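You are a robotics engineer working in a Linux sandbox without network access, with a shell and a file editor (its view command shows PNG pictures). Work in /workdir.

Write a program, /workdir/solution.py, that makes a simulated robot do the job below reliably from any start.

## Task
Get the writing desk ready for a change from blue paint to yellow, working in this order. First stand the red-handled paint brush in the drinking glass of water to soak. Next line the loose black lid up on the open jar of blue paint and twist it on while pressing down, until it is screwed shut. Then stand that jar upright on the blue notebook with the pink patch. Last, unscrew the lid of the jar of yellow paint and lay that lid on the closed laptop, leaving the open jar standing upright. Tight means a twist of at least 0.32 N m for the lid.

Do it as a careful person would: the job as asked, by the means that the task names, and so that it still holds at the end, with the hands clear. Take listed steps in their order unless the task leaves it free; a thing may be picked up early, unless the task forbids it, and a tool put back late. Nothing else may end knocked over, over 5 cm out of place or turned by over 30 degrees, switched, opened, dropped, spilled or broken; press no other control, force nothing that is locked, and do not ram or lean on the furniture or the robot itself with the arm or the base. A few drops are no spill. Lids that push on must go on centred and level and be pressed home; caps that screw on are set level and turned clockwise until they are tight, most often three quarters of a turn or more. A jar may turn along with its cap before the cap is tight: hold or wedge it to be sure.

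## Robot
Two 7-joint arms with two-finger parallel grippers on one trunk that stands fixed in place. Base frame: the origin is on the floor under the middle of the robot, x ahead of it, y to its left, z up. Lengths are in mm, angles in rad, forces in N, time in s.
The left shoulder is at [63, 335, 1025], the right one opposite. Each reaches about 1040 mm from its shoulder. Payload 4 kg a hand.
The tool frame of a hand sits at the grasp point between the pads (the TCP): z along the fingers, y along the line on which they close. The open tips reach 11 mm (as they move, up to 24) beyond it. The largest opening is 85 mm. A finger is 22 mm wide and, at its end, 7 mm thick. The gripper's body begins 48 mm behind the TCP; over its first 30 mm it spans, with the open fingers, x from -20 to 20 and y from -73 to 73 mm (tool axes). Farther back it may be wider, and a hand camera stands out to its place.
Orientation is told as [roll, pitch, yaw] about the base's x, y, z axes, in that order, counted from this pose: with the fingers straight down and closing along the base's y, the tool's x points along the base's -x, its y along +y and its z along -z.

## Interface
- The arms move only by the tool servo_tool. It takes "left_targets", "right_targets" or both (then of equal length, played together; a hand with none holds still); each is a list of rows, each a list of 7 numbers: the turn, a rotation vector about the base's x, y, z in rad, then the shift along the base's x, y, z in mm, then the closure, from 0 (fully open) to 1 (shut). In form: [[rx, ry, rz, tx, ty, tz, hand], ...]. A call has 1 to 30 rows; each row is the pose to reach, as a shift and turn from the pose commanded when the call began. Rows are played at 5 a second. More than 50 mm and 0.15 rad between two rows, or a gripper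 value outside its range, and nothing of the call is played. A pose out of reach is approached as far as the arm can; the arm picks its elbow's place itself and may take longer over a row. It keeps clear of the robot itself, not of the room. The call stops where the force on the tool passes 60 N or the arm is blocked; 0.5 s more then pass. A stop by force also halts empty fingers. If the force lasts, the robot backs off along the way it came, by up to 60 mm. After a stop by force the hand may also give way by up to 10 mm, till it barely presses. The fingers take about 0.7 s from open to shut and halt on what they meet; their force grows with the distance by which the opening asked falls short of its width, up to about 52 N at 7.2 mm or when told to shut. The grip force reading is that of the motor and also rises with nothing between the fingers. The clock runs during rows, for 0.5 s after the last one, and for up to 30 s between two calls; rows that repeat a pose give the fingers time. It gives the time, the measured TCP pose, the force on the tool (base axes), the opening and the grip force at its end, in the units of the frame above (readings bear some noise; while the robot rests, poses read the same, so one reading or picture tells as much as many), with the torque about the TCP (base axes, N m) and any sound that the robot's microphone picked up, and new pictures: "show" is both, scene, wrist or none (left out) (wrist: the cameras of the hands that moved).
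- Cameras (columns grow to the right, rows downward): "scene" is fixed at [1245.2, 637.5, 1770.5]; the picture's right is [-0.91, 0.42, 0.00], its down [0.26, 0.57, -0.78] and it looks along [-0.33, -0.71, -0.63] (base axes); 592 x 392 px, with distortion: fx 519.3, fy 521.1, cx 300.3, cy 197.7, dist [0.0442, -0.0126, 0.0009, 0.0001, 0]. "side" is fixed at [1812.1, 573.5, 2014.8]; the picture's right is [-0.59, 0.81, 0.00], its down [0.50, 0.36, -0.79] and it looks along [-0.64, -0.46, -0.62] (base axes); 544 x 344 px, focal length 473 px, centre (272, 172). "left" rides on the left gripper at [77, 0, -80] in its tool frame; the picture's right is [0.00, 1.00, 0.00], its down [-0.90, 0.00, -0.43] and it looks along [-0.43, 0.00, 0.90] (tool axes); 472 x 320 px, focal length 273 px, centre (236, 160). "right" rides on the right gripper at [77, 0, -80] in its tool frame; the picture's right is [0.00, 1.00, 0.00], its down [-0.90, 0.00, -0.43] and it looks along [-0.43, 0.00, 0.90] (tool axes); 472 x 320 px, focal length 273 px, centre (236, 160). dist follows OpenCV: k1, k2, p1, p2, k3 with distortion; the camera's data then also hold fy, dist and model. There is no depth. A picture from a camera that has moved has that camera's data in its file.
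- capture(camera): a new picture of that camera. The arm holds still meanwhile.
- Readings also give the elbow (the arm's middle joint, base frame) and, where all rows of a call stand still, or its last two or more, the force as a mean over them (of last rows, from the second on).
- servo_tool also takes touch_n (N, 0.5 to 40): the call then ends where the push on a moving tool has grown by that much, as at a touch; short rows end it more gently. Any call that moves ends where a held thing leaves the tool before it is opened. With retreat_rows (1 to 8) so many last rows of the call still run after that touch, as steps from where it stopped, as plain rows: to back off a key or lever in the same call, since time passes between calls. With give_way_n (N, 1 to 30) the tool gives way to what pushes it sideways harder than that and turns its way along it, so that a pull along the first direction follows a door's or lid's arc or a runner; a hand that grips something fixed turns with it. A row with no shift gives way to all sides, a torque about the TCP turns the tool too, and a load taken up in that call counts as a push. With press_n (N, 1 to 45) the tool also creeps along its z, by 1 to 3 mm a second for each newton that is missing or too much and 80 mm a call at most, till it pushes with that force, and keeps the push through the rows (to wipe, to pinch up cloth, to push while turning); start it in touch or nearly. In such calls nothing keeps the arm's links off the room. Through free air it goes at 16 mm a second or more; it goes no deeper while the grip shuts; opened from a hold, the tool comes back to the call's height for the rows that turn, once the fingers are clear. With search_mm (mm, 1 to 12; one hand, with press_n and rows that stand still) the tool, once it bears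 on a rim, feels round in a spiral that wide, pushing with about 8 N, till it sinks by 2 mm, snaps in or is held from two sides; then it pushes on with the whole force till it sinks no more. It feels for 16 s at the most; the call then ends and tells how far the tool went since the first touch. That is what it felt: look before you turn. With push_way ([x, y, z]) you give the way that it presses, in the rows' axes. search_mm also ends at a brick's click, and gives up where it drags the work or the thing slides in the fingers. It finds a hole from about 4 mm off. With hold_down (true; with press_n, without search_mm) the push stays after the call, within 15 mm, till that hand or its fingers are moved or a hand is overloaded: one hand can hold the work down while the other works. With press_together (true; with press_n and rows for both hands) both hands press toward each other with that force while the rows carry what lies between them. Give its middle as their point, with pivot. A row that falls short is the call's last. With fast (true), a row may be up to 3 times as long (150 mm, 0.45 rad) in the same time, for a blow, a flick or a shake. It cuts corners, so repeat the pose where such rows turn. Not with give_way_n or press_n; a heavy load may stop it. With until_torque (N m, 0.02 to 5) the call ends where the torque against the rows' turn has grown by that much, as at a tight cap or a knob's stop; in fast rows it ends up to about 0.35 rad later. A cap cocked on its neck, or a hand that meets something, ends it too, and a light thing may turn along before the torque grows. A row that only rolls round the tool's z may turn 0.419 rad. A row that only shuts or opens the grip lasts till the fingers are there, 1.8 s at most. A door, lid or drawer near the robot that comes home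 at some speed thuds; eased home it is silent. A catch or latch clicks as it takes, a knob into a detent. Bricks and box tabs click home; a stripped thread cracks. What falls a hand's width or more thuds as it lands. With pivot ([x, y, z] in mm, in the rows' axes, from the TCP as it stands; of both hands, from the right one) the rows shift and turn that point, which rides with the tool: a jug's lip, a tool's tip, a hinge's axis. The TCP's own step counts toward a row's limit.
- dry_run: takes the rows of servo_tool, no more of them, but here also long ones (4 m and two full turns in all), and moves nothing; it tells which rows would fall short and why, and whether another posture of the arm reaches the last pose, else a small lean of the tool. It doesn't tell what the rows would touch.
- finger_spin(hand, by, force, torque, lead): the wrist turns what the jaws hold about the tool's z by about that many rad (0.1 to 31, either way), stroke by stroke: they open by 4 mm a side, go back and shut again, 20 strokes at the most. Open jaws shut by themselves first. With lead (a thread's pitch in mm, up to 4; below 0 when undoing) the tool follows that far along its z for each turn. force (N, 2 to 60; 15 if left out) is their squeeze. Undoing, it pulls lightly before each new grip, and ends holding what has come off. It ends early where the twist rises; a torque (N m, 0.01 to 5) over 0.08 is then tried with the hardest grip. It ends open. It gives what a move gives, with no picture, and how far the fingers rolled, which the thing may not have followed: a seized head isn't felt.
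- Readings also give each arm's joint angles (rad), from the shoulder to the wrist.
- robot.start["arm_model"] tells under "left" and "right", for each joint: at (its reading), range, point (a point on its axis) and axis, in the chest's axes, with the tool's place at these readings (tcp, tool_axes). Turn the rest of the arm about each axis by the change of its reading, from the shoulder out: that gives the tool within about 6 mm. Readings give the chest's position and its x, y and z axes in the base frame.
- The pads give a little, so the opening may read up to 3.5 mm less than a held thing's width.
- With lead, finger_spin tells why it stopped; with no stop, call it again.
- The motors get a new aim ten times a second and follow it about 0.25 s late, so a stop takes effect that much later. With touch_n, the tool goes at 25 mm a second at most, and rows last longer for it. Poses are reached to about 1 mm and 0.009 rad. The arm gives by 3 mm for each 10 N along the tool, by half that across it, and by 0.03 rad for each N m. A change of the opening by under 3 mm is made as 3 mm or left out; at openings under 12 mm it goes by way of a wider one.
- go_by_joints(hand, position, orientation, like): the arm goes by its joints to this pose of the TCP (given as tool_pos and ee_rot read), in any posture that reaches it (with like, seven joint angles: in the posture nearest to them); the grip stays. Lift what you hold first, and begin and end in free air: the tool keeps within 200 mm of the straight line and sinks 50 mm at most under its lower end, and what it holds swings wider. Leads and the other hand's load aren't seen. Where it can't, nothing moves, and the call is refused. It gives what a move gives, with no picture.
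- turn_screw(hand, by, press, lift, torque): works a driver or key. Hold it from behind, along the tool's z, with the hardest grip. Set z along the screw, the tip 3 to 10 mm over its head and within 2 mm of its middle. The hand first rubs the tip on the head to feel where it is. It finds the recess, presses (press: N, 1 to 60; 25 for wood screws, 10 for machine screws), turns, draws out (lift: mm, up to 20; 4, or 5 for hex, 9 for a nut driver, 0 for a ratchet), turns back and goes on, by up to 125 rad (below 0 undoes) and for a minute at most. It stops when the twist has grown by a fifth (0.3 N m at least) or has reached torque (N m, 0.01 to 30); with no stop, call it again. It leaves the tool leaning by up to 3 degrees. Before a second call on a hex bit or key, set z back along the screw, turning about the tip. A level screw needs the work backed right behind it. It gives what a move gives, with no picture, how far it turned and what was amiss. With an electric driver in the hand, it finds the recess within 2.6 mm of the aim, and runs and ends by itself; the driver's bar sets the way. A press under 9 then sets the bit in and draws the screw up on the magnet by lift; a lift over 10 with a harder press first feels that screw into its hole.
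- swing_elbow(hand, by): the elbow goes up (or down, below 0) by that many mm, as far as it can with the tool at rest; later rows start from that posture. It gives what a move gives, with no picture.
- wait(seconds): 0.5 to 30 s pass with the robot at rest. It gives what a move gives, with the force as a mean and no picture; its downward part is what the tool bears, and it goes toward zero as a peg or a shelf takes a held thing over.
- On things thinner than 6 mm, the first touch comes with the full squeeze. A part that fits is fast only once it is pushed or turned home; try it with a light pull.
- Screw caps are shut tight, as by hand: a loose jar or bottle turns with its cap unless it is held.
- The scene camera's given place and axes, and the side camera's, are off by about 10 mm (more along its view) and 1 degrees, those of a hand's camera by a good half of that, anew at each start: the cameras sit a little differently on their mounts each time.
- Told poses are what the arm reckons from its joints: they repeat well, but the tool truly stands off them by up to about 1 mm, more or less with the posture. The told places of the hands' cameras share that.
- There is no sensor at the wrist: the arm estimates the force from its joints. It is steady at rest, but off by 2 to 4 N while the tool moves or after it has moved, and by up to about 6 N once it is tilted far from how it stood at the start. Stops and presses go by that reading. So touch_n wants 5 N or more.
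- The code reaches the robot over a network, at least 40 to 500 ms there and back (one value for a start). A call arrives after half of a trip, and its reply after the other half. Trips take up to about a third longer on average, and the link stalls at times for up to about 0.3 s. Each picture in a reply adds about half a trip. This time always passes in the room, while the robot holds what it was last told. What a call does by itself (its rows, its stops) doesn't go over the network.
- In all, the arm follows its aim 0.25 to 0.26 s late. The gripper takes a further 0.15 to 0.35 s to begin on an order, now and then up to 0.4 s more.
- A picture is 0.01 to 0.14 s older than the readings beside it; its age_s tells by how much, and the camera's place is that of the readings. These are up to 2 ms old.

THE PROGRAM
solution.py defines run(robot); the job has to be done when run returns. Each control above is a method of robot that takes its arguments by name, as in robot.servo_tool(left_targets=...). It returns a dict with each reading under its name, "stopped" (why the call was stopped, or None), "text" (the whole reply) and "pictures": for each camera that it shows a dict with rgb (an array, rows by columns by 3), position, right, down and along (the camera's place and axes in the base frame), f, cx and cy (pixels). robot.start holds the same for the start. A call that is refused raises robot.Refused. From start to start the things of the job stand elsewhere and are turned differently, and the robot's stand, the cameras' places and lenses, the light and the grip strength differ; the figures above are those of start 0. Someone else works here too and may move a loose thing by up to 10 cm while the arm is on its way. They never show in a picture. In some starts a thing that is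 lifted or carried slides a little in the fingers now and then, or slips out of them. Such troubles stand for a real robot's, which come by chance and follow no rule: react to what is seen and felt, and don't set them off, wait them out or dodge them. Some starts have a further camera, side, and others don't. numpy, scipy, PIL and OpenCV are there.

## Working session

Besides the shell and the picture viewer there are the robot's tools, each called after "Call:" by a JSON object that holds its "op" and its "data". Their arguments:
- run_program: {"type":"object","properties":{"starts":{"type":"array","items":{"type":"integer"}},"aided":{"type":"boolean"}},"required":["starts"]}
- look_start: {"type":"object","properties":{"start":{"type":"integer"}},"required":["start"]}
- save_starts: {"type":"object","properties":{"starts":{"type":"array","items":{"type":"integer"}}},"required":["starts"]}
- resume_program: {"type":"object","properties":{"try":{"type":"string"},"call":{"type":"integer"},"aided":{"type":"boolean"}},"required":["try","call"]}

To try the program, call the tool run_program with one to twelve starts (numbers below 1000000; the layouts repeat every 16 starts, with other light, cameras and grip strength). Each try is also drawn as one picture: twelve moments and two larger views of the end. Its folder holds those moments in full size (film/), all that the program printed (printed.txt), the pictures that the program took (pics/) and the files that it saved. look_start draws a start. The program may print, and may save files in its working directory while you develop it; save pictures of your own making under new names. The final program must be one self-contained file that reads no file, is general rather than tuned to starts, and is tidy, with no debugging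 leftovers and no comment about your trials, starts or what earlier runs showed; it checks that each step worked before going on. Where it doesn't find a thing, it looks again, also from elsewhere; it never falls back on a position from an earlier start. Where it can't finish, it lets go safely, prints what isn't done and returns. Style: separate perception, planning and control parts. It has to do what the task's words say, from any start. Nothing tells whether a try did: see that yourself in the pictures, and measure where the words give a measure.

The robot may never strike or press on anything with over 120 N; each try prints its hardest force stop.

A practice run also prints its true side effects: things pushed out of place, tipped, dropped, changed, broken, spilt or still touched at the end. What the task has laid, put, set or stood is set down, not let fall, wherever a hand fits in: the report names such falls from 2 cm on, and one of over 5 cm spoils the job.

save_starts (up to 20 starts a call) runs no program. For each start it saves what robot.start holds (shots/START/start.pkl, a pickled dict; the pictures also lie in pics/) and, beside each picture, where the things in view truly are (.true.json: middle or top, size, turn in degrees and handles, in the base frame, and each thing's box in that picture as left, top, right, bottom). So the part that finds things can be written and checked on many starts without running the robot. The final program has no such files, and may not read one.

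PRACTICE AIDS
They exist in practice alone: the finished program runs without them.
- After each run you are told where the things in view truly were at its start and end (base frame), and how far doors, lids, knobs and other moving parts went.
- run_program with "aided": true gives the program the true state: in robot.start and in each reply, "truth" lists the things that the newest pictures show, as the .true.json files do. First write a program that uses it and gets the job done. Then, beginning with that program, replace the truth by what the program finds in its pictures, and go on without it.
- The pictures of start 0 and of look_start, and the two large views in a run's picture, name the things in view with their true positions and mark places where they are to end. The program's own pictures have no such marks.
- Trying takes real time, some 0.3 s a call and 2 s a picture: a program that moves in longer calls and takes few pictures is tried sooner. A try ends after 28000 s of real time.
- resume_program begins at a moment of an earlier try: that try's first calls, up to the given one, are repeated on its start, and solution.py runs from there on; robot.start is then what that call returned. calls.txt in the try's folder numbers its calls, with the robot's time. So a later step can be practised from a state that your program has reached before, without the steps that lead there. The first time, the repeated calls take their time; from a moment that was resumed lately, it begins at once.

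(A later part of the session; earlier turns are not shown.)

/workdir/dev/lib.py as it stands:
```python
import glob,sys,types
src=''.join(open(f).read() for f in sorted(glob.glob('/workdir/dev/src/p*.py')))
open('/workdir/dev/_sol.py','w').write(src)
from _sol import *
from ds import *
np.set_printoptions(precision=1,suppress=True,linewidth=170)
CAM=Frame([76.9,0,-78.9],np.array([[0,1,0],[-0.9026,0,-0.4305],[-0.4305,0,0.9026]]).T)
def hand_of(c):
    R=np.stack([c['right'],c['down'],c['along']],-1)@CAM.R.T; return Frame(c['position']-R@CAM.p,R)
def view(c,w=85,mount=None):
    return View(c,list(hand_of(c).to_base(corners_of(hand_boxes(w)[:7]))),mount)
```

```bash
cd /workdir; cat dev/src/p2*; cat dev/trace.py dev/tr.sh dev/ed.py dev/lay.py
```

```text
# ======================================================================================
# Perception: pictures, the hand cameras' true mounts, and finding things
# ======================================================================================

def ramp(value, start, end):
    """Rises from 0 at start to 1 at end."""
    return np.clip((value - start) / (end - start), 0, 1)


def corners_of(boxes):
    picks = np.array(list(itertools.product((0, 1), repeat=3)))
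    return boxes[:, picks, np.arange(3)]


def smoothed(picture):
    return cv2.GaussianBlur(np.float32(picture["rgb"]), (0, 0), 0.7) + 4


def white_of(pictures):
    """The colour of the bright, nearly colourless parts of the pictures."""
    log = np.log(np.concatenate([smoothed(picture)[::3, ::3].reshape(-1, 3) for picture in pictures]))
    log = log[log.mean(1) >= np.median(log.mean(1))]
    grey, cast = log.mean(1), np.zeros(3)
    for tolerance in (0.15, 0.08, 0.05):
        off = abs(log - grey[:, None] - cast).max(1)
        neutral = off <= max(tolerance, np.percentile(off, 1))
        cast = np.median(log[neutral] - grey[neutral, None], 0)
    return np.exp(cast + np.median(grey[neutral]))


@dataclass(frozen=True)
class Calibration:
    mount: np.ndarray  # how a camera sits off its told pose: mm and mrad in its own axes
    white: np.ndarray  # the colour in which it shows light grey


class View:
    """A hand camera's picture. Blockers are sets of points whose outlines hide the room."""

    def __init__(self, picture, blockers=(), calibration=None):
        self.picture, self.blockers = picture, blockers
        self.calibration = calibration or Calibration(np.zeros(6), white_of([picture]))
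        self.told = Frame(picture["position"], np.stack([picture[key] for key in ("right", "down", "along")], -1))
        self.camera = self.mounted(self.calibration.mount)
        self.focal, self.middle = picture["f"], np.array([picture["cx"], picture["cy"]]) - 0.5

    def mounted(self, mount):
        return Frame(self.told.to_base(mount[:3]), self.told.R @ Rotation.from_rotvec(mount[3:] / 1000).as_matrix())

    def project(self, points):
        seen = self.camera.to_own(points)
        return self.middle + self.focal * seen[..., :2] / np.maximum(seen[..., 2:], 1.0)

    @cached_property
    def hidden(self):
        mask = np.zeros(self.picture["rgb"].shape[:2], np.uint8)
        for points in self.blockers:
            if self.camera.to_own(points)[:, 2].max() > 20:
                cv2.fillConvexPoly(mask, cv2.convexHull(np.int32(self.project(points).clip(-9999, 9999))), 1)
        return cv2.dilate(mask, np.ones((11, 11))) > 0

    @cached_property
    def layers(self):
        """Maps of how much each pixel looks like each material, free of the camera's colour cast."""
        colour = smoothed(self.picture) / self.calibration.white
        light = colour.mean(-1)
        green, blue = np.moveaxis(np.diff(np.log(colour)), -1, 0)  # against red, against green
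        warm = -(green + blue)
        glaring = cv2.erode(np.uint8(light > min(1.8, 248 / self.calibration.white.mean())), np.ones((9, 9)))
        glare = cv2.dilate(glaring, np.ones((91, 91))) > 0  # where a black lid may shine
        layers = {
            "shade": -light,
            "black": np.where(glare, np.nan, ramp(light, 0.55, 0.35) * ramp(np.hypot(green, blue), 0.45, 0.3)),
            "colour": ramp(np.hypot(green, blue), 0.1, 0.22) * ramp(light, 0.15, 0.3),
            "wood": ramp(warm, 0.18, 0.35) * ramp(blue, -0.02, -0.08),
            "navy": ramp(blue, 0.3, 0.7),
            "yellow": ramp(blue, -0.35, -0.7) * ramp(green, -0.5, -0.35),
            "red": ramp(green, -0.05, -0.8) * ramp(blue, -0.22, -0.1),
            "tint": ramp(green, 0.02, 0.11) * ramp(green, 0.5, 0.35) * ramp(light, 0.25, 0.4),
            "cover": np.maximum(ramp(green, 0.15, 0.4) * ramp(blue, 0.1, 0.17) * ramp(light, 0.5, 0.7),
                                ramp(green, -0.05, -0.12) * ramp(blue, -0.06, -0.02) * ramp(light, 0.8, 1.0)),
        }
        return {name: np.where(self.hidden, np.nan, layer) for name, layer in layers.items()}

    def seen_in(self, frame):
        """The same view, of points that are given in this frame."""
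        view = copy.copy(self)
        view.hidden, view.camera = self.hidden, Frame(frame.to_own(self.camera.p), frame.R.T @ self.camera.R)
        return view

    def read(self, layer, pixels):
        """A layer's values at these pixels; NaN where the camera did not see."""
        return ndimage.map_coordinates(self.layers[layer], np.moveaxis(pixels, -1, 0)[::-1], order=1, cval=np.nan)


def mean_seen(values, axis=0):
    """The mean of the values that are not NaN; NaN where there is none."""
    count = np.isfinite(values).sum(axis)
    return np.where(count > 0, np.nansum(values, axis) / np.maximum(count, 1), np.nan)


# Edges of a wide open finger in the tool's frame: their two ends, and a small step to the darker side
FINGER_EDGES = np.array([[(11, 43.6, -24), (11, 43.6, 8), (0, -0.4, 0)], [(11, 49, -24), (11, 49, -4), (0, 0.4, 0)],
                         [(11, 44, -25), (11, 48.5, -25), (0, 0, -0.5)], [(-7, 42.5, 10.3), (7, 42.5, 10.3), (0, 0, -1.2)],
                         [(-11, 42.5, -20), (-11, 42.5, 6), (0.8, 0, 0)]])


def fit_fingers(views, hand, mount):
    """The mount, shifted so that the open fingers show where they are. The hand is that of the last view."""
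    light = np.log(np.mean([smoothed(view.picture) for view in views], (0, -1)))
    start, end, darker = np.moveaxis(np.r_[FINGER_EDGES, FINGER_EDGES * (1, -1, 1)], 1, 0)
    view, points = views[-1], np.linspace(start, end, 10)
    sides = view.told.to_own(hand.to_base(np.array([points - darker, points + darker]).reshape(2, -1, 3)))
    for step in (0.7, 0.15):
        shifts = mount[:3] + step * (np.indices((21, 21, 21)).reshape(3, -1).T - 10)
        seen = (sides[:, None] - shifts[:, None]) @ Rotation.from_rotvec(mount[3:] / 1000).as_matrix()
        pixels = view.middle + view.focal * seen[..., :2] / seen[..., 2:]
        bright, dark = ndimage.map_coordinates(light, np.moveaxis(pixels, -1, 0)[::-1], order=1, cval=np.nan)
        mount = np.r_[shifts[np.argmax(np.nansum(bright - dark, -1))], mount[3:]]
    return mount


def calibrate(views, hand):
    """A camera's calibration: the mount for which its fingers fit and the rays to matched features meet."""
    sift, matcher, features, pairs = cv2.SIFT_create(contrastThreshold=0.02), cv2.BFMatcher(), [], []
    for view in views:
        free = np.uint8(~ndimage.binary_dilation(view.hidden, iterations=12))
        keys, descriptors = sift.detectAndCompute(cv2.cvtColor(view.picture["rgb"], cv2.COLOR_RGB2GRAY), free)
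        if len(keys) > 8:
            spots = (cv2.KeyPoint_convert(keys) - 0.25 - view.middle) / view.focal
            features.append((view, np.c_[spots, np.ones(len(keys))], descriptors))

    def misses(mount, first, second, rays_a, rays_b):
        a, b = first.mounted(mount), second.mounted(mount)
        base, rays_a, rays_b = unit(b.p - a.p), rays_a @ a.R.T, rays_b @ b.R.T
        across_a, across_b = np.cross(base, rays_a), np.cross(base, rays_b)
        spread = np.hypot(length((across_a @ b.R)[:, :2]), length((across_b @ a.R)[:, :2]))
        return first.focal * np.sum(rays_a * across_b, 1) / spread

    for (first, rays_a, codes_a), (second, rays_b, codes_b) in itertools.combinations(features, 2):
        matches = [(best.queryIdx, best.trainIdx) for best, runner_up in matcher.knnMatch(codes_a, codes_b, k=2)
                   if best.distance < 0.75 * runner_up.distance]
        if len(matches) >= 8 and length(first.told.p - second.told.p) > 20:
            a, b = np.transpose(matches)
            likely = abs(misses(np.zeros(6), first, second, rays_a[a], rays_b[b])) < 10
            if likely.sum() >= 8:
                pairs.append((first, second, rays_a[a][likely], rays_b[b][likely]))

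    def residuals(mount):
        return np.concatenate([misses(mount, *pair) for pair in pairs] + [mount / [12, 12, 12, 20, 20, 20]])

    mount = np.zeros(6)
    for scale in (2.0, 0.6):
        mount = optimize.least_squares(residuals, mount, loss="cauchy", f_scale=scale).x
    for _ in range(3):
        mount = fit_fingers(views, hand, mount)
        mount[3:] = optimize.least_squares(lambda turn: residuals(np.r_[mount[:3], turn]), mount[3:],
                                           loss="cauchy", f_scale=0.6).x
    return Calibration(mount, white_of([view.picture for view in views]))


@dataclass(frozen=True)
class Edge:
    """Points of an outline in a thing's own frame, with more of a layer inside than outside."""
    layer: str
    points: np.ndarray
    outward: np.ndarray
    side: int = 0  # 1: counts only where it faces away from the camera, -1: toward it


def circle(layer, radius, height, side):
    outward = level(np.arange(0, 360, 8) * DEG)
    return Edge(layer, radius * outward + height * UP, outward, side)


def polygon(layer, corners, height, side=0, count=20):
    """The sides through these corners, which run counterclockwise round the thing."""
    corners = np.c_[corners, np.full(len(corners), height)]
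    runs = np.diff(corners, axis=0)
    points = corners[:-1] + np.linspace(0.08, 0.92, count)[:, None, None] * runs
    return Edge(layer, points.reshape(-1, 3), np.tile(unit(np.cross(runs, UP)), (count, 1)), side)


@dataclass(frozen=True)
class Look:
    """How a thing shows in pictures: a patch of some material for finding, edges for measuring."""
    layer: str
    heights: tuple  # of the patch, above the thing's foot
    pattern: callable  # tells which offsets (x, y) lie on the patch and which beside it
    reach: float  # of the pattern
    edges: tuple
    least: float  # the score from which the thing counts as seen
    headings: tuple = (0.0,)  # the ways it can be turned


def round_look(layer, heights, radius, edges, least):
    def disc(x, y):
        return np.hypot(x, y) < radius - 4, abs(np.hypot(x, y) - radius - 13) < 5
    return Look(layer, heights, disc, radius + 20, edges, least)


def slab_look(layer, size, height, near_height):
    def rectangle(x, y):
        inset = np.minimum(size[0] / 2 - abs(x), size[1] / 2 - abs(y))
        return inset > 3, abs(inset + 14) < 9
    corners = np.array([(1, 1), (-1, 1), (-1, -1), (1, -1), (1, 1)]) * size / 2
    edges = polygon(layer, corners, height, 1), polygon(layer, corners, near_height, -1)
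    return Look(layer, (height,), rectangle, np.hypot(*size) / 2 + 30, edges, 0.45, np.arange(0, 180, 3) * DEG)


def desk_pattern(x, y):
    """From the desk's corner, x in depth: bare wood and notebook have colour, the mat and the room little."""
    return ((x > 0) & (x < 38) & (y > 0) & (y < 600) | (x > 0) & (x < 240) & (y > 0) & (y < 60),
            (abs(x - 170) < 170) & (abs(y + 30) < 28) | (abs(x - 80) < 34) & (abs(y - 420) < 170))


def brush_pattern(x, y):
    """From the brush's middle, x toward the end of the tapering handle."""
    half_width = np.interp(x, (0, 120), (BRUSH_RADIUS, 0.5))
    flanks = (abs(x - 20) < 100) & (abs(abs(y) - 10) < 3)
    return (x > FERRULE) & (x < 120) & (abs(y) < half_width), flanks | (x < FERRULE) & (x > -120) & (abs(y) < 9)


FERRULE = -78.0  # where the red handle begins, from the brush's middle
DESK = Look("colour", (0.0,), desk_pattern, 620, (polygon("wood", [(0, 620), (0, 0), (230, 0)], 0.0, 1, 40),),
            0.5, np.arange(-72, -17, 3) * DEG)
NOTEBOOK = slab_look("cover", NOTEBOOK_SIZE, NOTEBOOK_Z - MAT_Z, NOTEBOOK_Z - MAT_Z)
LAPTOP = slab_look("black", LAPTOP_SIZE, LAPTOP_Z - MAT_Z, 0.0)
BRUSH = Look("red", (BRUSH_RADIUS,), brush_pattern, 125,
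             (polygon("red", [(110, 2), (0, 4.2), (FERRULE, 3), (FERRULE, -3), (0, -4.2), (110, -2)], BRUSH_RADIUS),),
             0.2, np.arange(0, 360, 2) * DEG)
LID = round_look("black", (LID_HEIGHT,), LID_RADIUS, (circle("shade", 25.3, 12, 1), circle("shade", 25.3, 0, -1)), 0.7)
CAPPED_JAR = round_look("black", (CAPPED_HEIGHT,), LID_RADIUS,
                        (circle("shade", 25.3, 70, 1), circle("shade", 25, 52, -1)), 0.72)
BLUE_JAR = round_look("navy", (55.0,), 19,
                      (circle("navy", 22.5, 44, 1), circle("navy", 21, 66, -1), circle("shade", 25, 52, -1)), 0.35)
YELLOW_JAR = round_look("yellow", (55.0,), 19, (circle("shade", 25, 52, -1),), 0.3)
GLASS = round_look("tint", (40.0, 80.0, 120.0), 38, (circle("tint", 41.5, 124, 1), circle("tint", 32, 1, -1)), 0.3)


def square_grid(reach, step):
    """Horizontal offsets round zero."""
    steps = np.arange(-reach, reach + step / 2, step)
    return np.stack(np.meshgrid(steps, steps, [0.0], indexing="ij"), -1)[:, :, 0]


def peak(score):
    return np.unravel_index(np.argmax(score), score.shape)


def pattern_scores(views, look, feet, headings):
    """How well a thing would explain the views, for each heading and each cell of a grid."""
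    plan = mean_seen(np.array([view.read(look.layer, view.project(feet + height * UP))
                               for view in views for height in look.heights]))
    step_i, step_j = (at_height(step - feet[0, 0], 0) for step in (feet[1, 0], feet[0, 1]))
    cells = np.arange(-int(look.reach / length(step_i)), int(look.reach / length(step_i)) + 1)
    offsets = cells[:, None, None] * step_i + cells[None, :, None] * step_j
    images = np.float32(np.nan_to_num(plan)), np.float32(np.isfinite(plan))

    def mean_over(region):
        kernel = np.float32(region / region.sum())
        total, seen = (cv2.filter2D(image, -1, kernel, borderType=cv2.BORDER_CONSTANT) for image in images)
        return total / np.maximum(seen, 0.7)

    regions = (look.pattern(offsets @ level(heading), offsets @ level(heading + np.pi / 2)) for heading in headings)
    return np.array([mean_over(on) - mean_over(beside) for on, beside in regions])


def edge_contrast(view, edge, feet, heading):
    """The step of a layer across an outline, summed, with the thing at each cell of a grid."""
    turn = Rotation.from_rotvec(heading * UP)
    points, outward, middle = turn.apply(edge.points), turn.apply(edge.outward), feet.mean((0, 1))
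    counts = edge.side * np.sum(outward * (middle + points - view.camera.p), -1) >= 0
    points, outward = points[counts], outward[counts]
    origin = view.project(middle + points)
    along = unit(view.project(middle + points + np.cross(UP, outward)) - origin + 1e-9)
    across = view.project(middle + points + outward) - origin
    across = unit(across - np.sum(across * along, -1, keepdims=True) * along + 1e-9)
    pixels = view.project(feet[:, :, None] + points)
    return np.nansum(view.read(edge.layer, pixels - across) - view.read(edge.layer, pixels + across), -1)


def snap(views, look, foot, heading, reach):
    """Move and turn a thing's outline onto the edges that the views show."""
    turns = np.arange(-4, 5) * 0.6 * DEG if len(look.headings) > 1 else np.zeros(1)
    for _ in range(2):
        feet = foot + square_grid(reach, reach / 7)
        contrast = np.array([sum(edge_contrast(view, edge, feet, heading + turn) for view in views for edge in look.edges)
                             for turn in turns])
        best = peak(contrast)
        foot, heading, reach, turns = feet[best[1:]], heading + turns[best[0]], reach / 4, turns / 4
    return foot, heading


def find(views, look, feet, allowed=True, headings=None):
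    """Foot and heading of a thing that stands at an allowed cell of a grid; None if it is not seen."""
    headings = look.headings if headings is None else headings
    scores = pattern_scores(views, look, feet, headings) * allowed
    best = peak(scores)
    if scores[best] < look.least:
        return None
    return snap(views, look, feet[best[1:]], headings[best[0]], 2 * apart(feet[0, 0], feet[0, 1]) + 1)


def find_near(views, look, foot, heading=0.0, radius=12.0):
    """As find, for a thing that should still be about where it was."""
    feet = foot + square_grid(look.reach + radius, 2.0)
    headings = heading + np.arange(-8, 9, 2) * DEG if len(look.headings) > 1 else None
    return find(views, look, feet, apart(feet, foot) < radius, headings)


def find_desk(views):
    corners = [600.0, -250.0, DESK_Z] + square_grid(600, 6)
    found = find(views, DESK, corners, apart(corners, np.array([350.0, -500.0, 0.0])) < 280)
    return found and Desk(*found)


def look_of(world, name):
    if name in world.capped:
        return CAPPED_JAR
    return {"blue_jar": BLUE_JAR, "yellow_jar": YELLOW_JAR, "lid": LID, "glass": GLASS}[name]


def find_again(views, world, name, radius):
    """The foot of a round thing that is within so many mm of its known place, or None."""
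    found = find_near(views, look_of(world, name), getattr(world, name), radius=radius)
    return found and found[0]


def glass_change(before, after, glass):
    """The share of the glass's silhouette that differs between two views from one pose."""
    corners = before.project(glass + corners_of(np.array([[(-1, -1, 0), (1, 1, 1)]]))[0] * (50, 50, GLASS_HEIGHT))
    pixels = np.stack(np.meshgrid(*map(np.arange, corners.min(0), corners.max(0))), -1)
    then, now = before.read("tint", pixels), after.read("tint", pixels)
    return np.sum((abs(now - then) > 0.6) & (after.read("red", pixels) < 0.1)) / max(np.sum(then > 0.6), 1)


def brush_at(foot, heading):
    middle, half = foot + BRUSH_RADIUS * UP, BRUSH_LENGTH / 2 * level(heading)
    return Brush(middle - half, middle + half)


def find_brush_again(views, brush):
    """A brush that lies about where it did, or None."""
    found = find_near(views, BRUSH, brush.foot, brush.heading)
    return found and brush_at(*found)


def find_held_brush(view, hand, held):
    """How the brush lies between the fingers of the other hand, in that tool's frame; or None."""
    facing = np.sign(hand.to_own(view.camera.p)[1])
    plane = Frame(np.zeros(3), np.array([[1, 0, 0], [0, 0, facing], [0, -facing, 0]]))
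    flat, view = held.mapped(plane.to_own), view.seen_in(hand).seen_in(plane)
    middle = at_height(flat.at(BRUSH_LENGTH / 2), -BRUSH_RADIUS)
    feet = middle + square_grid(BRUSH.reach + 70, 2.0)
    found = find([view], BRUSH, feet, apart(feet, middle) < 70, flat.heading + np.arange(-60, 61, 2) * DEG)
    return found and brush_at(*found).mapped(plane.to_base)


def find_standing_brush(views, glass):
    """The brush that stands on the floor of the glass and leans on its rim, or None."""
    floor = square_grid(24, 4).reshape(-1, 1, 3)
    tips = glass + GLASS_FLOOR * UP + floor[length(floor[:, 0]) <= 24]
    axes = unit(glass + GLASS_HEIGHT * UP + (GLASS_RADIUS - 7) * level(np.arange(0, 360, 4) * DEG) - tips)
    handles = tips[..., None, :] + np.arange(90, 225, 9)[:, None] * axes[..., None, :]
    redness = np.nan_to_num(mean_seen(np.array([view.read("red", view.project(handles)) for view in views]))).mean(-1)
    tip, rim = peak(redness * (0.5 + length(axes[..., :2])))  # it tends to slide until it leans far
    return Brush(tips[tip, 0], tips[tip, 0] + BRUSH_LENGTH * axes[tip, rim]) if redness[tip, rim] > 0.25 else None


def find_lying_brush(views, world):
    feet = world.desk.grid((-120, 900), (-150, 440), 2)
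    feet[..., 2] = world.surface(feet)
    found = find(views, BRUSH, feet, open_desk(world.desk, feet))
    return found and brush_at(*found)


def open_desk(desk, feet):
    """Which places are on the part of the desk that the job is about, and not in its tray."""
    along, deep = desk.coordinates(feet)
    return (along > 10) & (along < 900) & (deep > 0) & (deep < 400) & ((along > 255) | (deep < 235))


def find_jars(views, feet, allowed, before):
    """Feet by name, and which are capped. Capped jars look alike and are told by their last places."""
    jars, closed = {}, []
    opened = before.yellow_jar is not None and apart(feet, before.yellow_jar) < 130
    for name, look, likely in (("blue_jar", BLUE_JAR, True), ("yellow_jar", YELLOW_JAR, opened)):
        found = find(views, look, feet, allowed & likely)
        if found:
            jars[name], allowed = found[0], allowed & (apart(feet, found[0]) > 50)
    unseen = [name for name in ("blue_jar", "yellow_jar") if name not in jars]
    for _ in unseen:
        found = find(views, CAPPED_JAR, feet, allowed)
        if not found:
            return jars, frozenset()
        closed, allowed = closed + [found[0]], allowed & (apart(feet, found[0]) > 50)
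    if len(closed) == 2:
        if before.blue_jar is None:
            return jars, frozenset()
        closed = min(closed, closed[::-1], key=lambda pair: np.sqrt(apart(pair[0], before.blue_jar))
                     + np.sqrt(apart(pair[1], before.yellow_jar)))
    return {**jars, **dict(zip(unseen, closed))}, frozenset(unseen)


def find_things(views, before):
    """The world as the views show it, with None for what they do not show."""
    world = World(before.desk)
    for name, look, size, height in (("notebook", NOTEBOOK, NOTEBOOK_SIZE, NOTEBOOK_Z),
                                     ("laptop", LAPTOP, LAPTOP_SIZE, LAPTOP_Z)):
        found = find(views, look, world.desk.grid((-100, 1100), (-100, 460), 4))
        setattr(world, name, found and Slab(at_height(found[0], height), found[1], size))
    feet = world.desk.grid((-40, 960), (-40, 460), 3)
    feet[..., 2] = world.surface(feet)
    allowed = open_desk(world.desk, feet)
    jars, capped = find_jars(views, feet, allowed, before)
    for jar in jars.values():
        allowed &= apart(feet, jar) > 50
    glass, lid = (find(views, look, feet, allowed) for look in (GLASS, LID))
    world = replace(world, **jars, capped=capped, glass=glass and glass[0], lid=lid and lid[0])
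    world.brush = (glass and find_standing_brush(views, world.glass)) or find_lying_brush(views, world)
    return world


# ---- dev trace
import time as _time, sys as _sys
_call=Rig.call; _n=[0]; _t0=_time.time()
def T(*a):
    with open('trace.txt','a') as f: print(*a,file=f)
def _f(x,d=1): return '['+' '.join(f'{v:.{d}f}' for v in np.ravel(x))+']'
_last=set()
def _truth(rig,reply):
    _seen.append(reply.get('truth') or [])
    for t in reply.get('truth') or []:
        k=(t['name'],str(t.get('centre')),t.get('yaw'),t.get('tilt'))
        if t['name'] in('lid','paint jar','paint brush','drinking glass','notebook','laptop') and k not in _last: _last.add(k); T('      truth',*k)
def _traced(self,control,**a):
    fr=_sys._getframe(1); names=[]
    while fr and fr.f_code.co_name!='run': names.append(fr.f_code.co_name); fr=fr.f_back
    try: r=_call(self,control,**a)
    except Trouble as e: T('REFUSED',control,e); raise
    _n[0]+=1; side=a.get('hand') or a.get('camera') or('left' if 'left_targets' in a else 'right')
    who='/'.join(n for n in names[::-1] if n not in('play','follow','do','attempt'))
    if control=='capture': T(_n[0],who,side); _truth(self,r); return r
    if control=='dry_run': T(_n[0],who,r['text'][:200]); return r
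    arm=getattr(self,side); P=arm.pose; o=self.left if arm is self.right else self.right
    opts={k:v for k,v in a.items() if not k.endswith('targets') and k not in('like','position','orientation','hand')}
    T(_n[0],f"{r.get('clock')}",who,side[0].upper(),len(a.get(side+'_targets',[])),opts or '',_f(P.p),f'h{P.heading/DEG:.1f} t{P.tilt/DEG:.1f} w{arm.opening:.1f}'+(f' g{float(arm.read("gripper_force")):.0f}' if 'grasp' in names else ''),'F',_f(arm.read('ft_force'),0),'Tz',_f(arm.read('ft_torque')[2],2),'oTz',_f(o.read('ft_torque')[2],2),'q',_f(arm.read('joint angles'),1),(r['stopped'] or '')[:90],*[l for l in r['text'].split('\n') if 'sound' in l or 'heard' in l or 'search' in l])
    return r
Rig.call=_traced
def _wrap(name,fmt):
    f=globals()[name]
    def g(*a,**k):
        t=_time.process_time(); r=f(*a,**k); t=_time.process_time()-t
        if name!='plan_travel' or t>1: T('   >',name,fmt(r,*a),f'{t:.1f}s')
        return r
    globals()[name]=g
_o=lambda x:None if x is None else _f(x)
def _w(w,*a): return f"{set(w.capped)} "+' '.join(f'{n} {_o(getattr(w,n))}' for n in('glass','blue_jar','yellow_jar','lid'))+f" brush {w.brush and _f(w.brush.at(120))+_f(w.brush.axis,2)} nb {w.notebook and _f(w.notebook.top)} lap {w.laptop and _f(w.laptop.top)}"
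_wrap('find_things',_w); _wrap('find_again',lambda r,v,w,n,rad:f'{n} {_o(r)}'); _wrap('calibrate',lambda r,*v:_f(r.mount)); _wrap('plan_brush_fetch',lambda r,*a:f'{r[0][0]} turn{r[0][1]/DEG:.0f} t{r[0][2]/DEG:.0f} to {_f(r[1].p)} h{r[1].heading/DEG:.0f}')
_wrap('find_held_brush',lambda r,v,h,held:f'{r and _f(r.tip)+_f(r.axis,2)} expected {_f(held.tip)}'); _wrap('find_brush_again',lambda r,*a:r and _f(r.at(120))+_f(r.axis,2))
_wrap('plan_carry',lambda c,w,n,*a:c and f'{n} {c.handle.grip.__name__} h{c.grip.heading/DEG:.0f} t{c.grip.tilt/DEG:.0f} lift{c.route[0].p[2]-c.grip.p[2]:.0f} to {_f(c.foot)}')
_wrap('glass_change',lambda r,*a:f'{r:.3f}'); _wrap('plan_travel',lambda r,*a:' '.join(_f(p.p,0) for p in r[:2]))
_print=print
def print(*a,**k):
    _print(*a,**k)
    if 'file' not in k: T('PRINT',*a)
import pickle as _pk
_ft=find_things; _k=[0]; _seen=[]
def _plain(x):
    import dataclasses
    return {f.name:_plain(getattr(x,f.name)) for f in dataclasses.fields(x)} if dataclasses.is_dataclass(x) else x
def find_things(views,before):
    w=_ft(views,before); _k[0]+=1
    _pk.dump(dict(views=[({**v.picture,'rgb':cv2.imencode('.png',v.picture['rgb'])[1]},[np.float32(b) for b in v.blockers]) for v in views],cal=_plain(views[0].calibration),before=_plain(before),after=_plain(w),truth=[t for x in _seen[-len(views):] for t in x]),open(f'survey{_k[0]:02d}.pkl','wb'))
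    return w
#!/bin/bash
# tr.sh RUN FROM TO : compact trace without truth lines
grep -v "^      truth" /workdir/runs/$1*/trace.txt | sed -n "${2:-1},${3:-999}p" | sed -e 's/work\///; s/soak_brush/SB/; s/close_blue_jar/CB/; s/open_yellow_jar/OY/; s/shelve_blue_jar/SH/; s/find_station\/fetched\///; s/stopped in row/@/; s/ (right hand)//; s/ (left hand)//; s/the force on the tool changed by as much as was asked.*/TOUCH/; s/the torque grew by the amount asked.*/TORQUE/' | if [ -z "$Q" ]; then sed -e 's/ q \[[^]]*\]//'; else cat; fi | cut -c1-${W:-230}
import os
os.chdir('/workdir/dev/src')
def _n(f): return [x for x in os.listdir('.') if x.startswith(f)][0]
def sub(f,old,new):
    f=_n(f); s=open(f).read(); assert s.count(old)==1,(f,old,s.count(old)); open(f,'w').write(s.replace(old,new))
def subdef(f,start,end,new):
    f=_n(f); s=open(f).read(); i=s.index(start); j=s.index(end,i+5) if end else len(s); open(f,'w').write(s[:i]+new+s[j:])
from lib import *
def world_of(s):
    T=truth(s%16); f=lambda n,g=lambda t:True:[t for t in T if t['name']==n and g(t)]
    C=lambda t,z=761.:at_height(t.get('centre',t.get('top')),z)
    nb=f('notebook')[0]; desk=Desk(np.zeros(3),-45*DEG); desk.corner=at_height(C(nb)-120*desk.along-135*level(desk.inward),760)
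    lap=f('laptop')[0]; W=World(desk,Slab(C(nb,772),nb['yaw']*DEG,NOTEBOOK_SIZE),Slab(C(lap,778),lap['yaw']*DEG,LAPTOP_SIZE))
    W.glass=C((f('drinking glass')+f('water glass')+[dict(centre=[825,-371,0])])[0]); W.lid=desk.point(280,81); W.yellow_jar=desk.point(510,90)
    W.blue_jar=C([t for t in f('paint jar') if apart(C(t),W.yellow_jar)>10][0]); W.brush=Brush(desk.point(75,-42,776.2),desk.point(75,198,776.2)); W.capped=frozenset(['yellow_jar'])
    r=np.random.default_rng(s)
    while s>=16:
        W.glass=desk.point(r.uniform(315,505),r.uniform(120,285)); W.blue_jar=desk.point(r.uniform(330,510),r.uniform(50,305))
        if min(apart(W.glass,W.blue_jar),apart(W.glass,W.yellow_jar),apart(W.glass,W.lid))>98 and min(apart(W.blue_jar,W.yellow_jar),apart(W.blue_jar,W.lid))>74 and W.laptop.inset(W.glass)<-60 and W.laptop.inset(W.blue_jar)<-48: break
    return W
def plan_all(W,tag=''):
    import time
    t=time.time(); ab=lambda p:'(%d,%d)'%tuple(int(round(float(x))) for x in W.desk.coordinates(p))
    sc=lambda c,n:f'[{n} {c.handle.grip.__name__[:-5]} h{c.grip.heading/DEG:.0f} t{c.grip.tilt/DEG:.0f} z{c.route[0].p[2]-c.grip.p[2]:.0f}>{ab(c.foot)}]'
    ss=lambda st:f'(H{st.hold.heading/DEG-135:.0f} t{st.tilt/DEG:.0f} {st.sweep[0]/DEG:.0f}..{st.sweep[1]/DEG:.0f})'
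    park=(parking_pose(W.desk),78); O=lambda *n:Obstacles(W,n,park)
    o=f'{tag} g{ab(W.glass)} b{ab(W.blue_jar)}'
    def carry(name,cost,tag,g=None):
        nonlocal o
        c=plan_carry(W,name,cost,O(name),g)
        if c: o+=sc(c,tag); setattr(W,name,c.foot)
        return c
    def station(name,tilts):
        fetch=lambda:plan_station(W,name,tilts) or(carry(name,lambda f:station_costs(W,name,tilts,f),'fetch') and plan_station(W,name,tilts))
        st=fetch()
        if not st and W.lid is not None and carry('lid',lambda f:slab_costs(W.notebook,f),'clear'): st=fetch()
        if not st and not W.brush.standing and carry('glass',lambda f:glass_costs(W,name,f),'GLASS'): st=fetch()
        return st
    try:
        st=station('blue_jar',[0.]); o+=ss(st)
        h=plan_lean(W,W.brush.mapped(brush_grip(W.brush.foot,W.brush.heading).to_own)); tip=W.glass+9*UP-20*level(h); W.brush=Brush(tip,tip+240*unit(W.glass+125*UP+35*level(h)-tip))
        o+=f' lean{h/DEG:.0f}'
        st=station('blue_jar',[0.]); o+=ss(st); W.lid=None; W.capped|={'blue_jar'}
        carry('blue_jar',lambda f:slab_costs(W.notebook,f),'shelve').foot
        need=tilt_for_laptop(W); tilts=sorted(np.arange(0,37,6)*DEG,key=lambda t:(t<need,t)); st=station('yellow_jar',tilts); o+=f' need{need/DEG:.0f}'+ss(st)
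        W.lid=lid_on(W.yellow_jar)+20*UP; g=lid_grip(W.lid,st.sweep[1],st.tilt)
        c=carry('lid',lambda f:slab_costs(W.laptop,f),'lay',g)
        if not c:
            carry('lid',lambda f:regrip_costs(W,f),'regrip',g).foot; c=carry('lid',lambda f:slab_costs(W.laptop,f),'lay')
        o+=f' in{W.laptop.inset(c.foot):.0f}'
    except (Trouble,AttributeError) as e: o+=f' FAIL {e}'
    print(o,round(time.time()-t),flush=True)
if __name__=='__main__':
    import sys
    for s in map(int,sys.argv[1:]): plan_all(world_of(s),s)
```

```bash
cd /workdir; wc -l runs/017*/trace.txt; Q=1 W=230 dev/tr.sh 017_start0 1 400 | grep -v survey/ | tail -22; echo; Q=1 W=230 dev/tr.sh 017_start7 1 400 | grep -v survey/ | tail -14
```

```text
  103 runs/017_start0/trace.txt
  347 runs/017_start15/trace.txt
   75 runs/017_start7/trace.txt
  525 total
   > glass_change 0.000 0.0s
   > find_held_brush [-174.7 0.0 19.2][1.00 0.00 0.00] expected [-175.0 -0.0 21.5] 0.7s
64 163.3 SB/stand_brush/move R 6  [755.2 -384.5 1086.6] h-50.2 t75.4 w8.7 F [-1 1 -1] Tz [0.25] oTz [-0.22] q [0.1 0.8 -0.5 1.4 1.8 1.4 -2.1] 
65 171.5 SB/stand_brush R 28 {'touch_n': 7} [755.1 -383.2 952.2] h-50.1 t75.0 w8.7 F [-0 1 -1] Tz [0.22] oTz [-0.22] q [-0.2 1.3 -1.1 1.5 2.3 1.9 -2.1] 
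66 SB/stand_brush/watch_glass/look left
   > glass_change 0.079 0.0s
67 173.4 SB/stand_brush/release/open_to R 2  [755.1 -383.1 952.2] h-50.1 t75.0 w36.3 F [-0 0 -1] Tz [0.21] oTz [-0.21] q [-0.2 1.3 -1.1 1.5 2.3 1.9 -2.1] 
68 174.3 SB/stand_brush/release/move R 8  [755.1 -383.1 952.2] h-50.1 t75.0 w36.3 F [-0 0 -1] Tz [0.20] oTz [-0.22] q [-0.2 1.3 -1.1 1.5 2.3 1.9 -2.1] 
69 175.1 SB/stand_brush/release/move R 8  [755.1 -383.1 952.3] h-50.1 t75.0 w36.3 F [-0 1 -1] Tz [0.22] oTz [-0.23] q [-0.2 1.3 -1.1 1.5 2.3 1.9 -2.1] 
70 176.0 SB/stand_brush/release/move R 8  [755.1 -383.1 952.2] h-50.1 t75.0 w36.3 F [-0 0 -1] Tz [0.22] oTz [-0.21] q [-0.2 1.3 -1.1 1.5 2.3 1.9 -2.1] 
PRINT While trying to stand the brush in the glass: the right hand fell 90 mm short.
71 177.1 let_go/release/open_to R 2  [755.1 -383.1 952.2] h-50.1 t75.0 w36.3 F [-0 0 -1] Tz [0.22] oTz [-0.23] q [-0.2 1.3 -1.1 1.5 2.3 1.9 -2.1] 
72 177.9 let_go/release/move R 8  [755.1 -383.1 952.2] h-50.1 t75.0 w36.3 F [-0 0 -1] Tz [0.22] oTz [-0.22] q [-0.2 1.3 -1.1 1.5 2.3 1.9 -2.1] 
73 178.8 let_go/release/move R 8  [755.1 -383.1 952.3] h-50.1 t75.0 w36.3 F [-0 0 -1] Tz [0.21] oTz [-0.22] q [-0.2 1.3 -1.1 1.5 2.3 1.9 -2.1] 
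74 179.7 let_go/release/move R 8  [755.1 -383.1 952.3] h-50.1 t75.0 w36.3 F [-0 0 -1] Tz [0.21] oTz [-0.22] q [-0.2 1.3 -1.1 1.5 2.3 1.9 -2.1] 
PRINT Stopping: the right hand fell 90 mm short.
75 180.8 give_up/let_go/release/open_to R 2  [755.1 -383.1 952.3] h-50.1 t75.0 w36.3 F [-0 1 -1] Tz [0.22] oTz [-0.22] q [-0.2 1.3 -1.1 1.5 2.3 1.9 -2.1] 
76 181.6 give_up/let_go/release/move R 8  [755.1 -383.1 952.3] h-50.1 t75.0 w36.3 F [-0 0 -1] Tz [0.22] oTz [-0.23] q [-0.2 1.3 -1.1 1.5 2.3 1.9 -2.1] 
77 182.5 give_up/let_go/release/move R 8  [755.1 -383.1 952.3] h-50.1 t75.0 w36.3 F [-0 1 -1] Tz [0.21] oTz [-0.22] q [-0.2 1.3 -1.1 1.5 2.3 1.9 -2.1] 
78 183.4 give_up/let_go/release/move R 8  [755.1 -383.1 952.2] h-50.1 t75.0 w36.3 F [-0 0 -1] Tz [0.23] oTz [-0.23] q [-0.2 1.3 -1.1 1.5 2.3 1.9 -2.1] 
PRINT The hands are not clear: the right hand fell 90 mm short.
PRINT Not done: screw the lid onto the blue jar; stand the blue jar on the notebook; lay the yellow jar's lid on the laptop.

35 73.8 SB/take_brush/grasp/open_to R 2  [507.0 -569.2 797.7] h-44.7 t0.6 w8.6 g51 F [-1 -1 1] Tz [0.02] oTz [-0.13] q [-0.8 0.8 -0.6 1.6 0.6 0.8 -0.7] 
36 75.3 SB/take_brush/move R 4  [506.4 -568.8 838.2] h-44.7 t0.0 w8.6 F [-0 -1 0] Tz [-0.30] oTz [-0.22] q [-0.8 0.8 -0.6 1.6 0.5 0.9 -0.7] 
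37 79.9 SB/stand_brush/travel/move R 15  [737.2 -439.6 1087.7] h-14.8 t74.8 w8.6 F [1 0 2] Tz [-0.03] oTz [-0.21] q [-0.5 0.5 -0.5 2.0 2.7 0.7 -2.6] 
38 SB/stand_brush/watch_glass/look left
   > glass_change 0.002 0.0s
   > find_held_brush [-174.7 0.0 21.6][1.00 0.00 -0.02] expected [-175.0 -0.0 21.5] 0.8s
39 82.8 SB/stand_brush/move R 5  [733.1 -452.1 1086.5] h-45.2 t74.0 w8.6 F [0 -1 0] Tz [0.09] oTz [0.09] q [0.1 0.6 -0.2 1.7 1.8 1.0 -2.2] 
40 89.2 SB/stand_brush R 28 {'touch_n': 7} [734.0 -450.2 947.1] h-45.1 t74.5 w8.6 F [-0 -2 2] Tz [0.24] oTz [0.08] q [0.1 0.9 -0.1 1.8 2.0 1.1 -2.6] 
41 SB/stand_brush/watch_glass/look left
   > glass_change 0.089 0.0s
42 91.5 SB/stand_brush/release/open_to R 2  [734.0 -450.2 947.1] h-45.1 t74.4 w36.4 F [-0 -2 2] Tz [0.23] oTz [0.08] q [0.1 0.9 -0.1 1.8 2.0 1.1 -2.6] 
43 93.8 SB/stand_brush/release/move R 8  [672.2 -389.0 971.4] h-45.1 t74.4 w36.4 F [-0 -2 2] Tz [-0.06] oTz [0.09] q [0.2 0.8 -0.2 1.9 1.9 1.3 -2.6] 
PRINT Stopping: the right hand fell 8 mm short.
PRINT Not done: screw the lid onto the blue jar; stand the blue jar on the notebook; lay the yellow jar's lid on the laptop.
```

```bash
cd /workdir; ls runs/017_start0; tail -22 runs/017_start0/calls.txt | cut -c1-400; Q=1 W=230 dev/tr.sh 017_start7 58 400; Q=1 W=230 dev/tr.sh 017_start0 1 75 | tail -62 | cut -c1-210; cat dev/ik.py
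```

```text
calls.txt
film
film.png
pics
printed.txt
solution.py
survey01.pkl
survey02.pkl
trace.txt
57 148.9 s capture
58 151.4 s servo_tool
59 152.9 s servo_tool
60 154.8 s servo_tool
61 156.2 s servo_tool
62 160.5 s servo_tool
63 160.6 s capture
64 163.3 s servo_tool
65 171.5 s servo_tool
66 171.6 s capture
67 173.4 s servo_tool
68 174.3 s servo_tool
69 175.1 s servo_tool
70 176.0 s servo_tool
71 177.1 s servo_tool
72 177.9 s servo_tool
73 178.8 s servo_tool
74 179.7 s servo_tool
75 180.8 s servo_tool
76 181.6 s servo_tool
77 182.5 s servo_tool
78 183.4 s servo_tool
51 108.9 survey/travel/move R 8  [633.6 -305.1 1045.4] h-45.1 t45.0 w85.0 F [1 0 -1] Tz [-0.17] oTz [-0.33] q [-2.2 -0.6 -2.1 1.6 0.2 0.7 -1.1] 
52 survey/look right
53 113.7 survey/travel/move R 15  [735.2 -424.0 1056.5] h35.4 t26.0 w85.0 F [0 -1 2] Tz [-0.16] oTz [-0.19] q [-3.1 -1.0 -1.7 0.9 -1.5 1.7 1.3] 
54 114.9 survey/travel/move R 1  [736.1 -425.7 1055.9] h36.4 t26.0 w85.0 F [1 -1 3] Tz [-0.04] oTz [-0.24] q [-3.1 -1.1 -1.5 0.8 -1.7 1.9 1.3] 
55 115.8 survey/travel/move R 1  [736.0 -425.6 1056.2] h36.4 t26.0 w85.0 F [1 -1 3] Tz [-0.03] oTz [-0.23] q [-3.1 -1.1 -1.5 0.8 -1.7 1.9 1.3] 
PRINT Stopping: the right hand fell 8 mm short.
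PRINT Not done: screw the lid onto the blue jar; stand the blue jar on the notebook; lay the yellow jar's lid on the laptop.
14 get_ready/look left
   > calibrate [5.2 -0.8 9.0 9.0 6.2 9.4] 1.5s
15 30.2 survey/open_to R 2  [430.2 -370.3 1080.0] h-29.9 t-0.1 w85.2 F [-1 -2 0] Tz [-0.02] oTz [-0.07] q [0.2 0.1 0.4 1.6 -0.1 1.4 -0.3] 
16 31.7 survey/stand_back/travel/move R 3  [430.2 -370.3 1080.0] h-29.9 t-0.1 w85.2 F [-1 -2 0] Tz [-0.03] oTz [-0.07] q [0.2 0.1 0.4 1.6 -0.1 1.4 -0.3] 
17 survey/look left
18 34.3 survey/travel/move R 7  [499.9 -525.3 1056.4] h-10.1 t25.2 w85.2 F [-1 -1 1] Tz [0.16] oTz [-0.06] q [-0.2 0.1 0.4 1.8 -0.3 0.8 0.5] 
19 survey/look right
20 38.3 survey/travel/move R 8  [491.2 -450.9 1047.2] h-40.2 t48.0 w85.2 F [-0 -0 0] Tz [0.10] oTz [-0.11] q [0.2 0.0 0.1 2.2 1.2 0.6 -1.7] 
21 survey/look right
22 41.0 survey/travel/move R 8  [639.9 -328.1 1045.9] h-44.8 t45.1 w85.2 F [-0 -2 1] Tz [0.24] oTz [-0.18] q [0.4 0.4 0.0 1.6 0.9 0.9 -1.6] 
23 survey/look right
24 45.2 survey/travel/move R 15  [748.6 -453.7 1055.6] h39.8 t25.0 w85.2 F [-0 1 0] Tz [-0.02] oTz [-0.22] q [-0.6 1.0 -1.0 0.6 0.5 1.5 0.7] 
25 survey/look right
26 47.8 survey/travel/move R 7  [775.3 -321.1 1056.6] h10.0 t34.9 w85.2 F [-2 -1 2] Tz [0.16] oTz [-0.19] q [-0.4 0.7 -0.8 1.2 0.6 0.8 -0.2] 
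27 survey/look right
28 50.1 survey/travel/move R 5  [843.0 -251.2 1080.3] h15.0 t52.1 w85.2 F [-0 -0 2] Tz [0.13] oTz [-0.12] q [-0.3 0.7 -0.7 1.2 0.7 0.4 -0.2] 
29 survey/look right
   > calibrate [3.4 3.9 -1.0 -13.4 4.2 -3.1] 1.7s
   > find_things {'yellow_jar'} glass [742.2 -367.1 761.0] blue_jar [813.6 -496.5 761.0] yellow_jar [785.3 -235.3 761.0] lid [615.2 -389.7 761.0] brush [468.0 -532.2 776.2][0.72 -0.70 0.00] nb [540.4 -541.3 772
   > plan_carry blue_jar jar_grip h-50 t12 lift30 to [656.1 -337.3 761.0] 29.9s
30 81.8 SB/carry/take/open_to R 2  [843.4 -251.7 1080.7] h14.9 t52.1 w78.3 F [-1 0 1] Tz [0.15] oTz [-0.11] q [-0.3 0.7 -0.7 1.2 0.7 0.4 -0.2] 
31 85.6 SB/carry/take/travel/move R 14  [801.7 -481.9 885.4] h-50.0 t11.8 w78.3 F [3 -0 1] Tz [-0.01] oTz [-0.05] q [-0.2 1.2 -0.3 0.3 0.4 1.5 -0.8] 
32 SB/carry/take/look_again/look right
   > find_again blue_jar [816.4 -497.9 761.0] 0.0s
33 88.3 SB/carry/take/move R 9  [816.7 -498.3 798.4] h-49.9 t12.3 w78.3 F [0 -2 0] Tz [0.09] oTz [-0.10] q [-0.2 1.4 -0.3 0.3 0.4 1.4 -0.8] 
34 90.5 SB/carry/take/grasp/open_to R 2  [816.3 -498.2 798.2] h-50.0 t12.3 w59.7 g51 F [0 -1 -0] Tz [0.07] oTz [-0.08] q [-0.2 1.4 -0.3 0.3 0.4 1.4 -0.8] 
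35 97.1 SB/carry/move R 30  [645.5 -486.1 828.3] h-55.2 t11.6 w59.7 F [1 0 -0] Tz [0.00] oTz [-0.14] q [-0.4 0.8 -0.3 1.4 0.5 0.9 -1.1] 
36 103.0 SB/carry/move R 26  [656.6 -336.5 813.6] h-19.7 t12.2 w59.7 F [2 -1 -1] Tz [0.08] oTz [-0.17] q [-0.2 0.8 -0.5 1.5 0.6 0.8 -0.8] 
37 106.5 SB/carry/touch_down/creep R 16 {'touch_n': 6.0} [656.4 -337.0 798.6] h-19.8 t12.2 w59.7 F [0 0 1] Tz [0.09] oTz [-0.16] q [-0.2 0.9 -0.4 1.5 0.7 0.7 -0.9] @ 14: TOUCH
38 108.1 SB/carry/release/open_to R 2  [656.4 -337.0 798.7] h-19.8 t12.3 w78.0 F [0 0 1] Tz [0.09] oTz [-0.15] q [-0.2 0.9 -0.4 1.5 0.7 0.7 -0.9] 
39 110.4 SB/carry/release/move R 8  [637.7 -330.5 886.4] h-19.8 t12.3 w78.0 F [-0 -1 -0] Tz [0.12] oTz [-0.16] q [-0.3 0.7 -0.5 1.5 0.6 0.9 -0.8] 
40 112.0 survey/open_to R 2  [637.9 -329.8 885.9] h-19.7 t12.3 w85.2 F [0 -1 0] Tz [0.11] oTz [-0.15] q [-0.3 0.7 -0.5 1.5 0.6 0.9 -0.8] 
41 115.2 survey/stand_back/travel/move R 11  [430.0 -369.8 1080.8] h-29.9 t0.2 w85.2 F [1 1 1] Tz [0.01] oTz [-0.13] q [-0.6 0.2 -0.6 1.6 0.1 1.4 -0.5] 
42 survey/look left
43 117.8 survey/travel/move R 7  [493.1 -504.3 1055.7] h-9.9 t24.7 w85.2 F [1 -1 -0] Tz [0.10] oTz [-0.15] q [-1.1 0.2 -0.7 1.8 0.0 0.8 0.2] 
44 survey/look right
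45 121.7 survey/travel/move R 8  [482.6 -429.9 1047.3] h-39.9 t48.2 w85.2 F [1 -0 0] Tz [0.04] oTz [-0.17] q [-0.8 0.0 -1.0 2.2 1.2 0.7 -1.8] 
46 survey/look right
47 124.5 survey/travel/move R 8  [632.2 -306.6 1045.1] h-45.1 t44.8 w85.2 F [0 -0 -1] Tz [0.11] oTz [-0.21] q [-0.2 0.6 -0.9 1.6 1.3 1.3 -1.9] 
48 survey/look right
49 128.8 survey/travel/move R 15  [741.0 -432.7 1057.0] h40.1 t24.9 w85.2 F [0 -1 0] Tz [0.08] oTz [-0.19] q [-0.6 1.1 -1.5 0.7 1.0 1.5 0.5] 
50 survey/look right
51 131.5 survey/travel/move R 7  [767.9 -299.5 1055.9] h10.0 t35.3 w85.2 F [-0 -2 0] Tz [0.22] oTz [-0.25] q [-0.5 0.8 -1.1 1.2 0.9 0.9 -0.4] 
52 survey/look right
53 133.9 survey/travel/move R 5  [836.4 -231.2 1080.8] h14.9 t51.8 w85.2 F [-2 0 0] Tz [0.13] oTz [-0.26] q [-0.4 0.8 -1.0 1.2 1.0 0.5 -0.5] 
54 survey/look right
   > find_things {'yellow_jar'} glass [741.8 -367.2 761.0] blue_jar [653.5 -336.7 761.0] yellow_jar [785.1 -235.3 761.0] lid [615.3 -389.6 761.0] brush [468.6 -532.4 776.2][0.71 -0.70 0.00] nb [540.0 -541.0 772
55 144.1 SB/take_brush/open_to R 2  [836.4 -231.0 1080.7] h14.9 t51.9 w36.3 F [-2 0 0] Tz [0.11] oTz [-0.25] q [-0.4 0.8 -1.0 1.2 1.0 0.5 -0.5] 
56 148.8 SB/take_brush/travel/move R 18  [507.6 -571.1 886.8] h-44.5 t-0.4 w36.9 F [0 -0 -1] Tz [0.07] oTz [-0.12] q [-0.9 0.8 -0.8 1.5 0.6 1.1 -0.7] 
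57 SB/take_brush/look right
   > find_brush_again [468.5 -532.3 776.2][0.70 -0.71 0.00] 0.1s
58 151.4 SB/take_brush/move R 8  [507.9 -570.5 810.2] h-45.1 t0.0 w36.9 F [1 1 1] Tz [-0.02] oTz [-0.11] q [-0.9 0.9 -0.7 1.6 0.7 0.9 -0.8] 
59 152.9 SB/take_brush/move R 4  [507.3 -571.6 797.7] h-45.1 t0.0 w36.3 F [0 0 2] Tz [0.01] oTz [-0.12] q [-0.9 0.9 -0.7 1.6 0.7 0.9 -0.8] 
60 154.8 SB/take_brush/grasp/open_to R 2  [507.2 -571.7 797.9] h-45.1 t0.5 w8.7 g52 F [-0 -1 1] Tz [0.01] oTz [-0.11] q [-0.9 0.9 -0.7 1.6 0.7 0.9 -0.8] 
61 156.2 SB/take_brush/move R 4  [507.5 -571.5 837.9] h-45.6 t-0.3 w8.7 F [-0 -0 1] Tz [-0.11] oTz [-0.11] q [-0.9 0.8 -0.7 1.6 0.6 1.0 -0.8] 
62 160.5 SB/stand_brush/travel/move R 15  [760.3 -371.6 1087.3] h-14.5 t75.1 w8.7 F [-2 -2 0] Tz [0.52] oTz [-0.26] q [-0.3 0.6 -0.6 1.9 2.4 0.8 -2.4] 
63 SB/stand_brush/watch_glass/look left
   > glass_change 0.000 0.0s
   > find_held_brush [-174.7 0.0 19.2][1.00 0.00 0.00] expected [-175.0 -0.0 21.5] 0.7s
64 163.3 SB/stand_brush/move R 6  [755.2 -384.5 1086.6] h-50.2 t75.4 w8.7 F [-1 1 -1] Tz [0.25] oTz [-0.22] q [0.1 0.8 -0.5 1.4 1.8 1.4 -2.1] 
65 171.5 SB/stand_brush R 28 {'touch_n': 7} [755.1 -383.2 952.2] h-50.1 t75.0 w8.7 F [-0 1 -1] Tz [0.22] oTz [-0.22] q [-0.2 1.3 -1.1 1.5 2.3 1.9 -2.1] 
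66 SB/stand_brush/watch_glass/look left
from lib import *
M=load(0)['arm_model']; CH=np.array(load(0)['chest position'])
def fk(side,q):
    m=M[side]; R=np.eye(3); t=np.zeros(3); pts=[]
    for a,p,ax,qi in zip(m['at'],np.array(m['point']),np.array(m['axis']),q):
        pts.append(R@p+t); Ri=Rotation.from_rotvec(ax*(qi-a)).as_matrix(); t=t+R@(p-Ri@p); R=R@Ri
    return R@np.array(m['tcp'])+t+CH, R@np.array(m['tool_axes']).T, np.array(pts)+CH
def ik(side,pose,q0,q3):
    def f(q):
        p,R,_=fk(side,q); return np.r_[p-pose.p,300*Rotation.from_matrix(R@pose.R.T).as_rotvec(),100*(q[2]-q3)]
    r=optimize.least_squares(f,q0); return r.x,r.cost
if __name__=='__main__':
    print(np.array(M['left']['range']).T); print(fk('left',M['left']['at'])[:2])
    np.set_printoptions(precision=2)
    for s in(0,5,9,10):
      from lay import world_of
      W=world_of(s)
      for a,b in((510,90),(330,70)):
        P=holding_grip(W.desk.point(a,b),-45*DEG); print(s,P.p)
        for q3 in(-1.2,-.8,-.4,0,.4,.8):
            q,c=ik('left',P,[0.3,1.4,q3,1.1,0.4,-.8,3.0],q3); print('  ',q,round(c,2),fk('left',q)[2][3].round())
```

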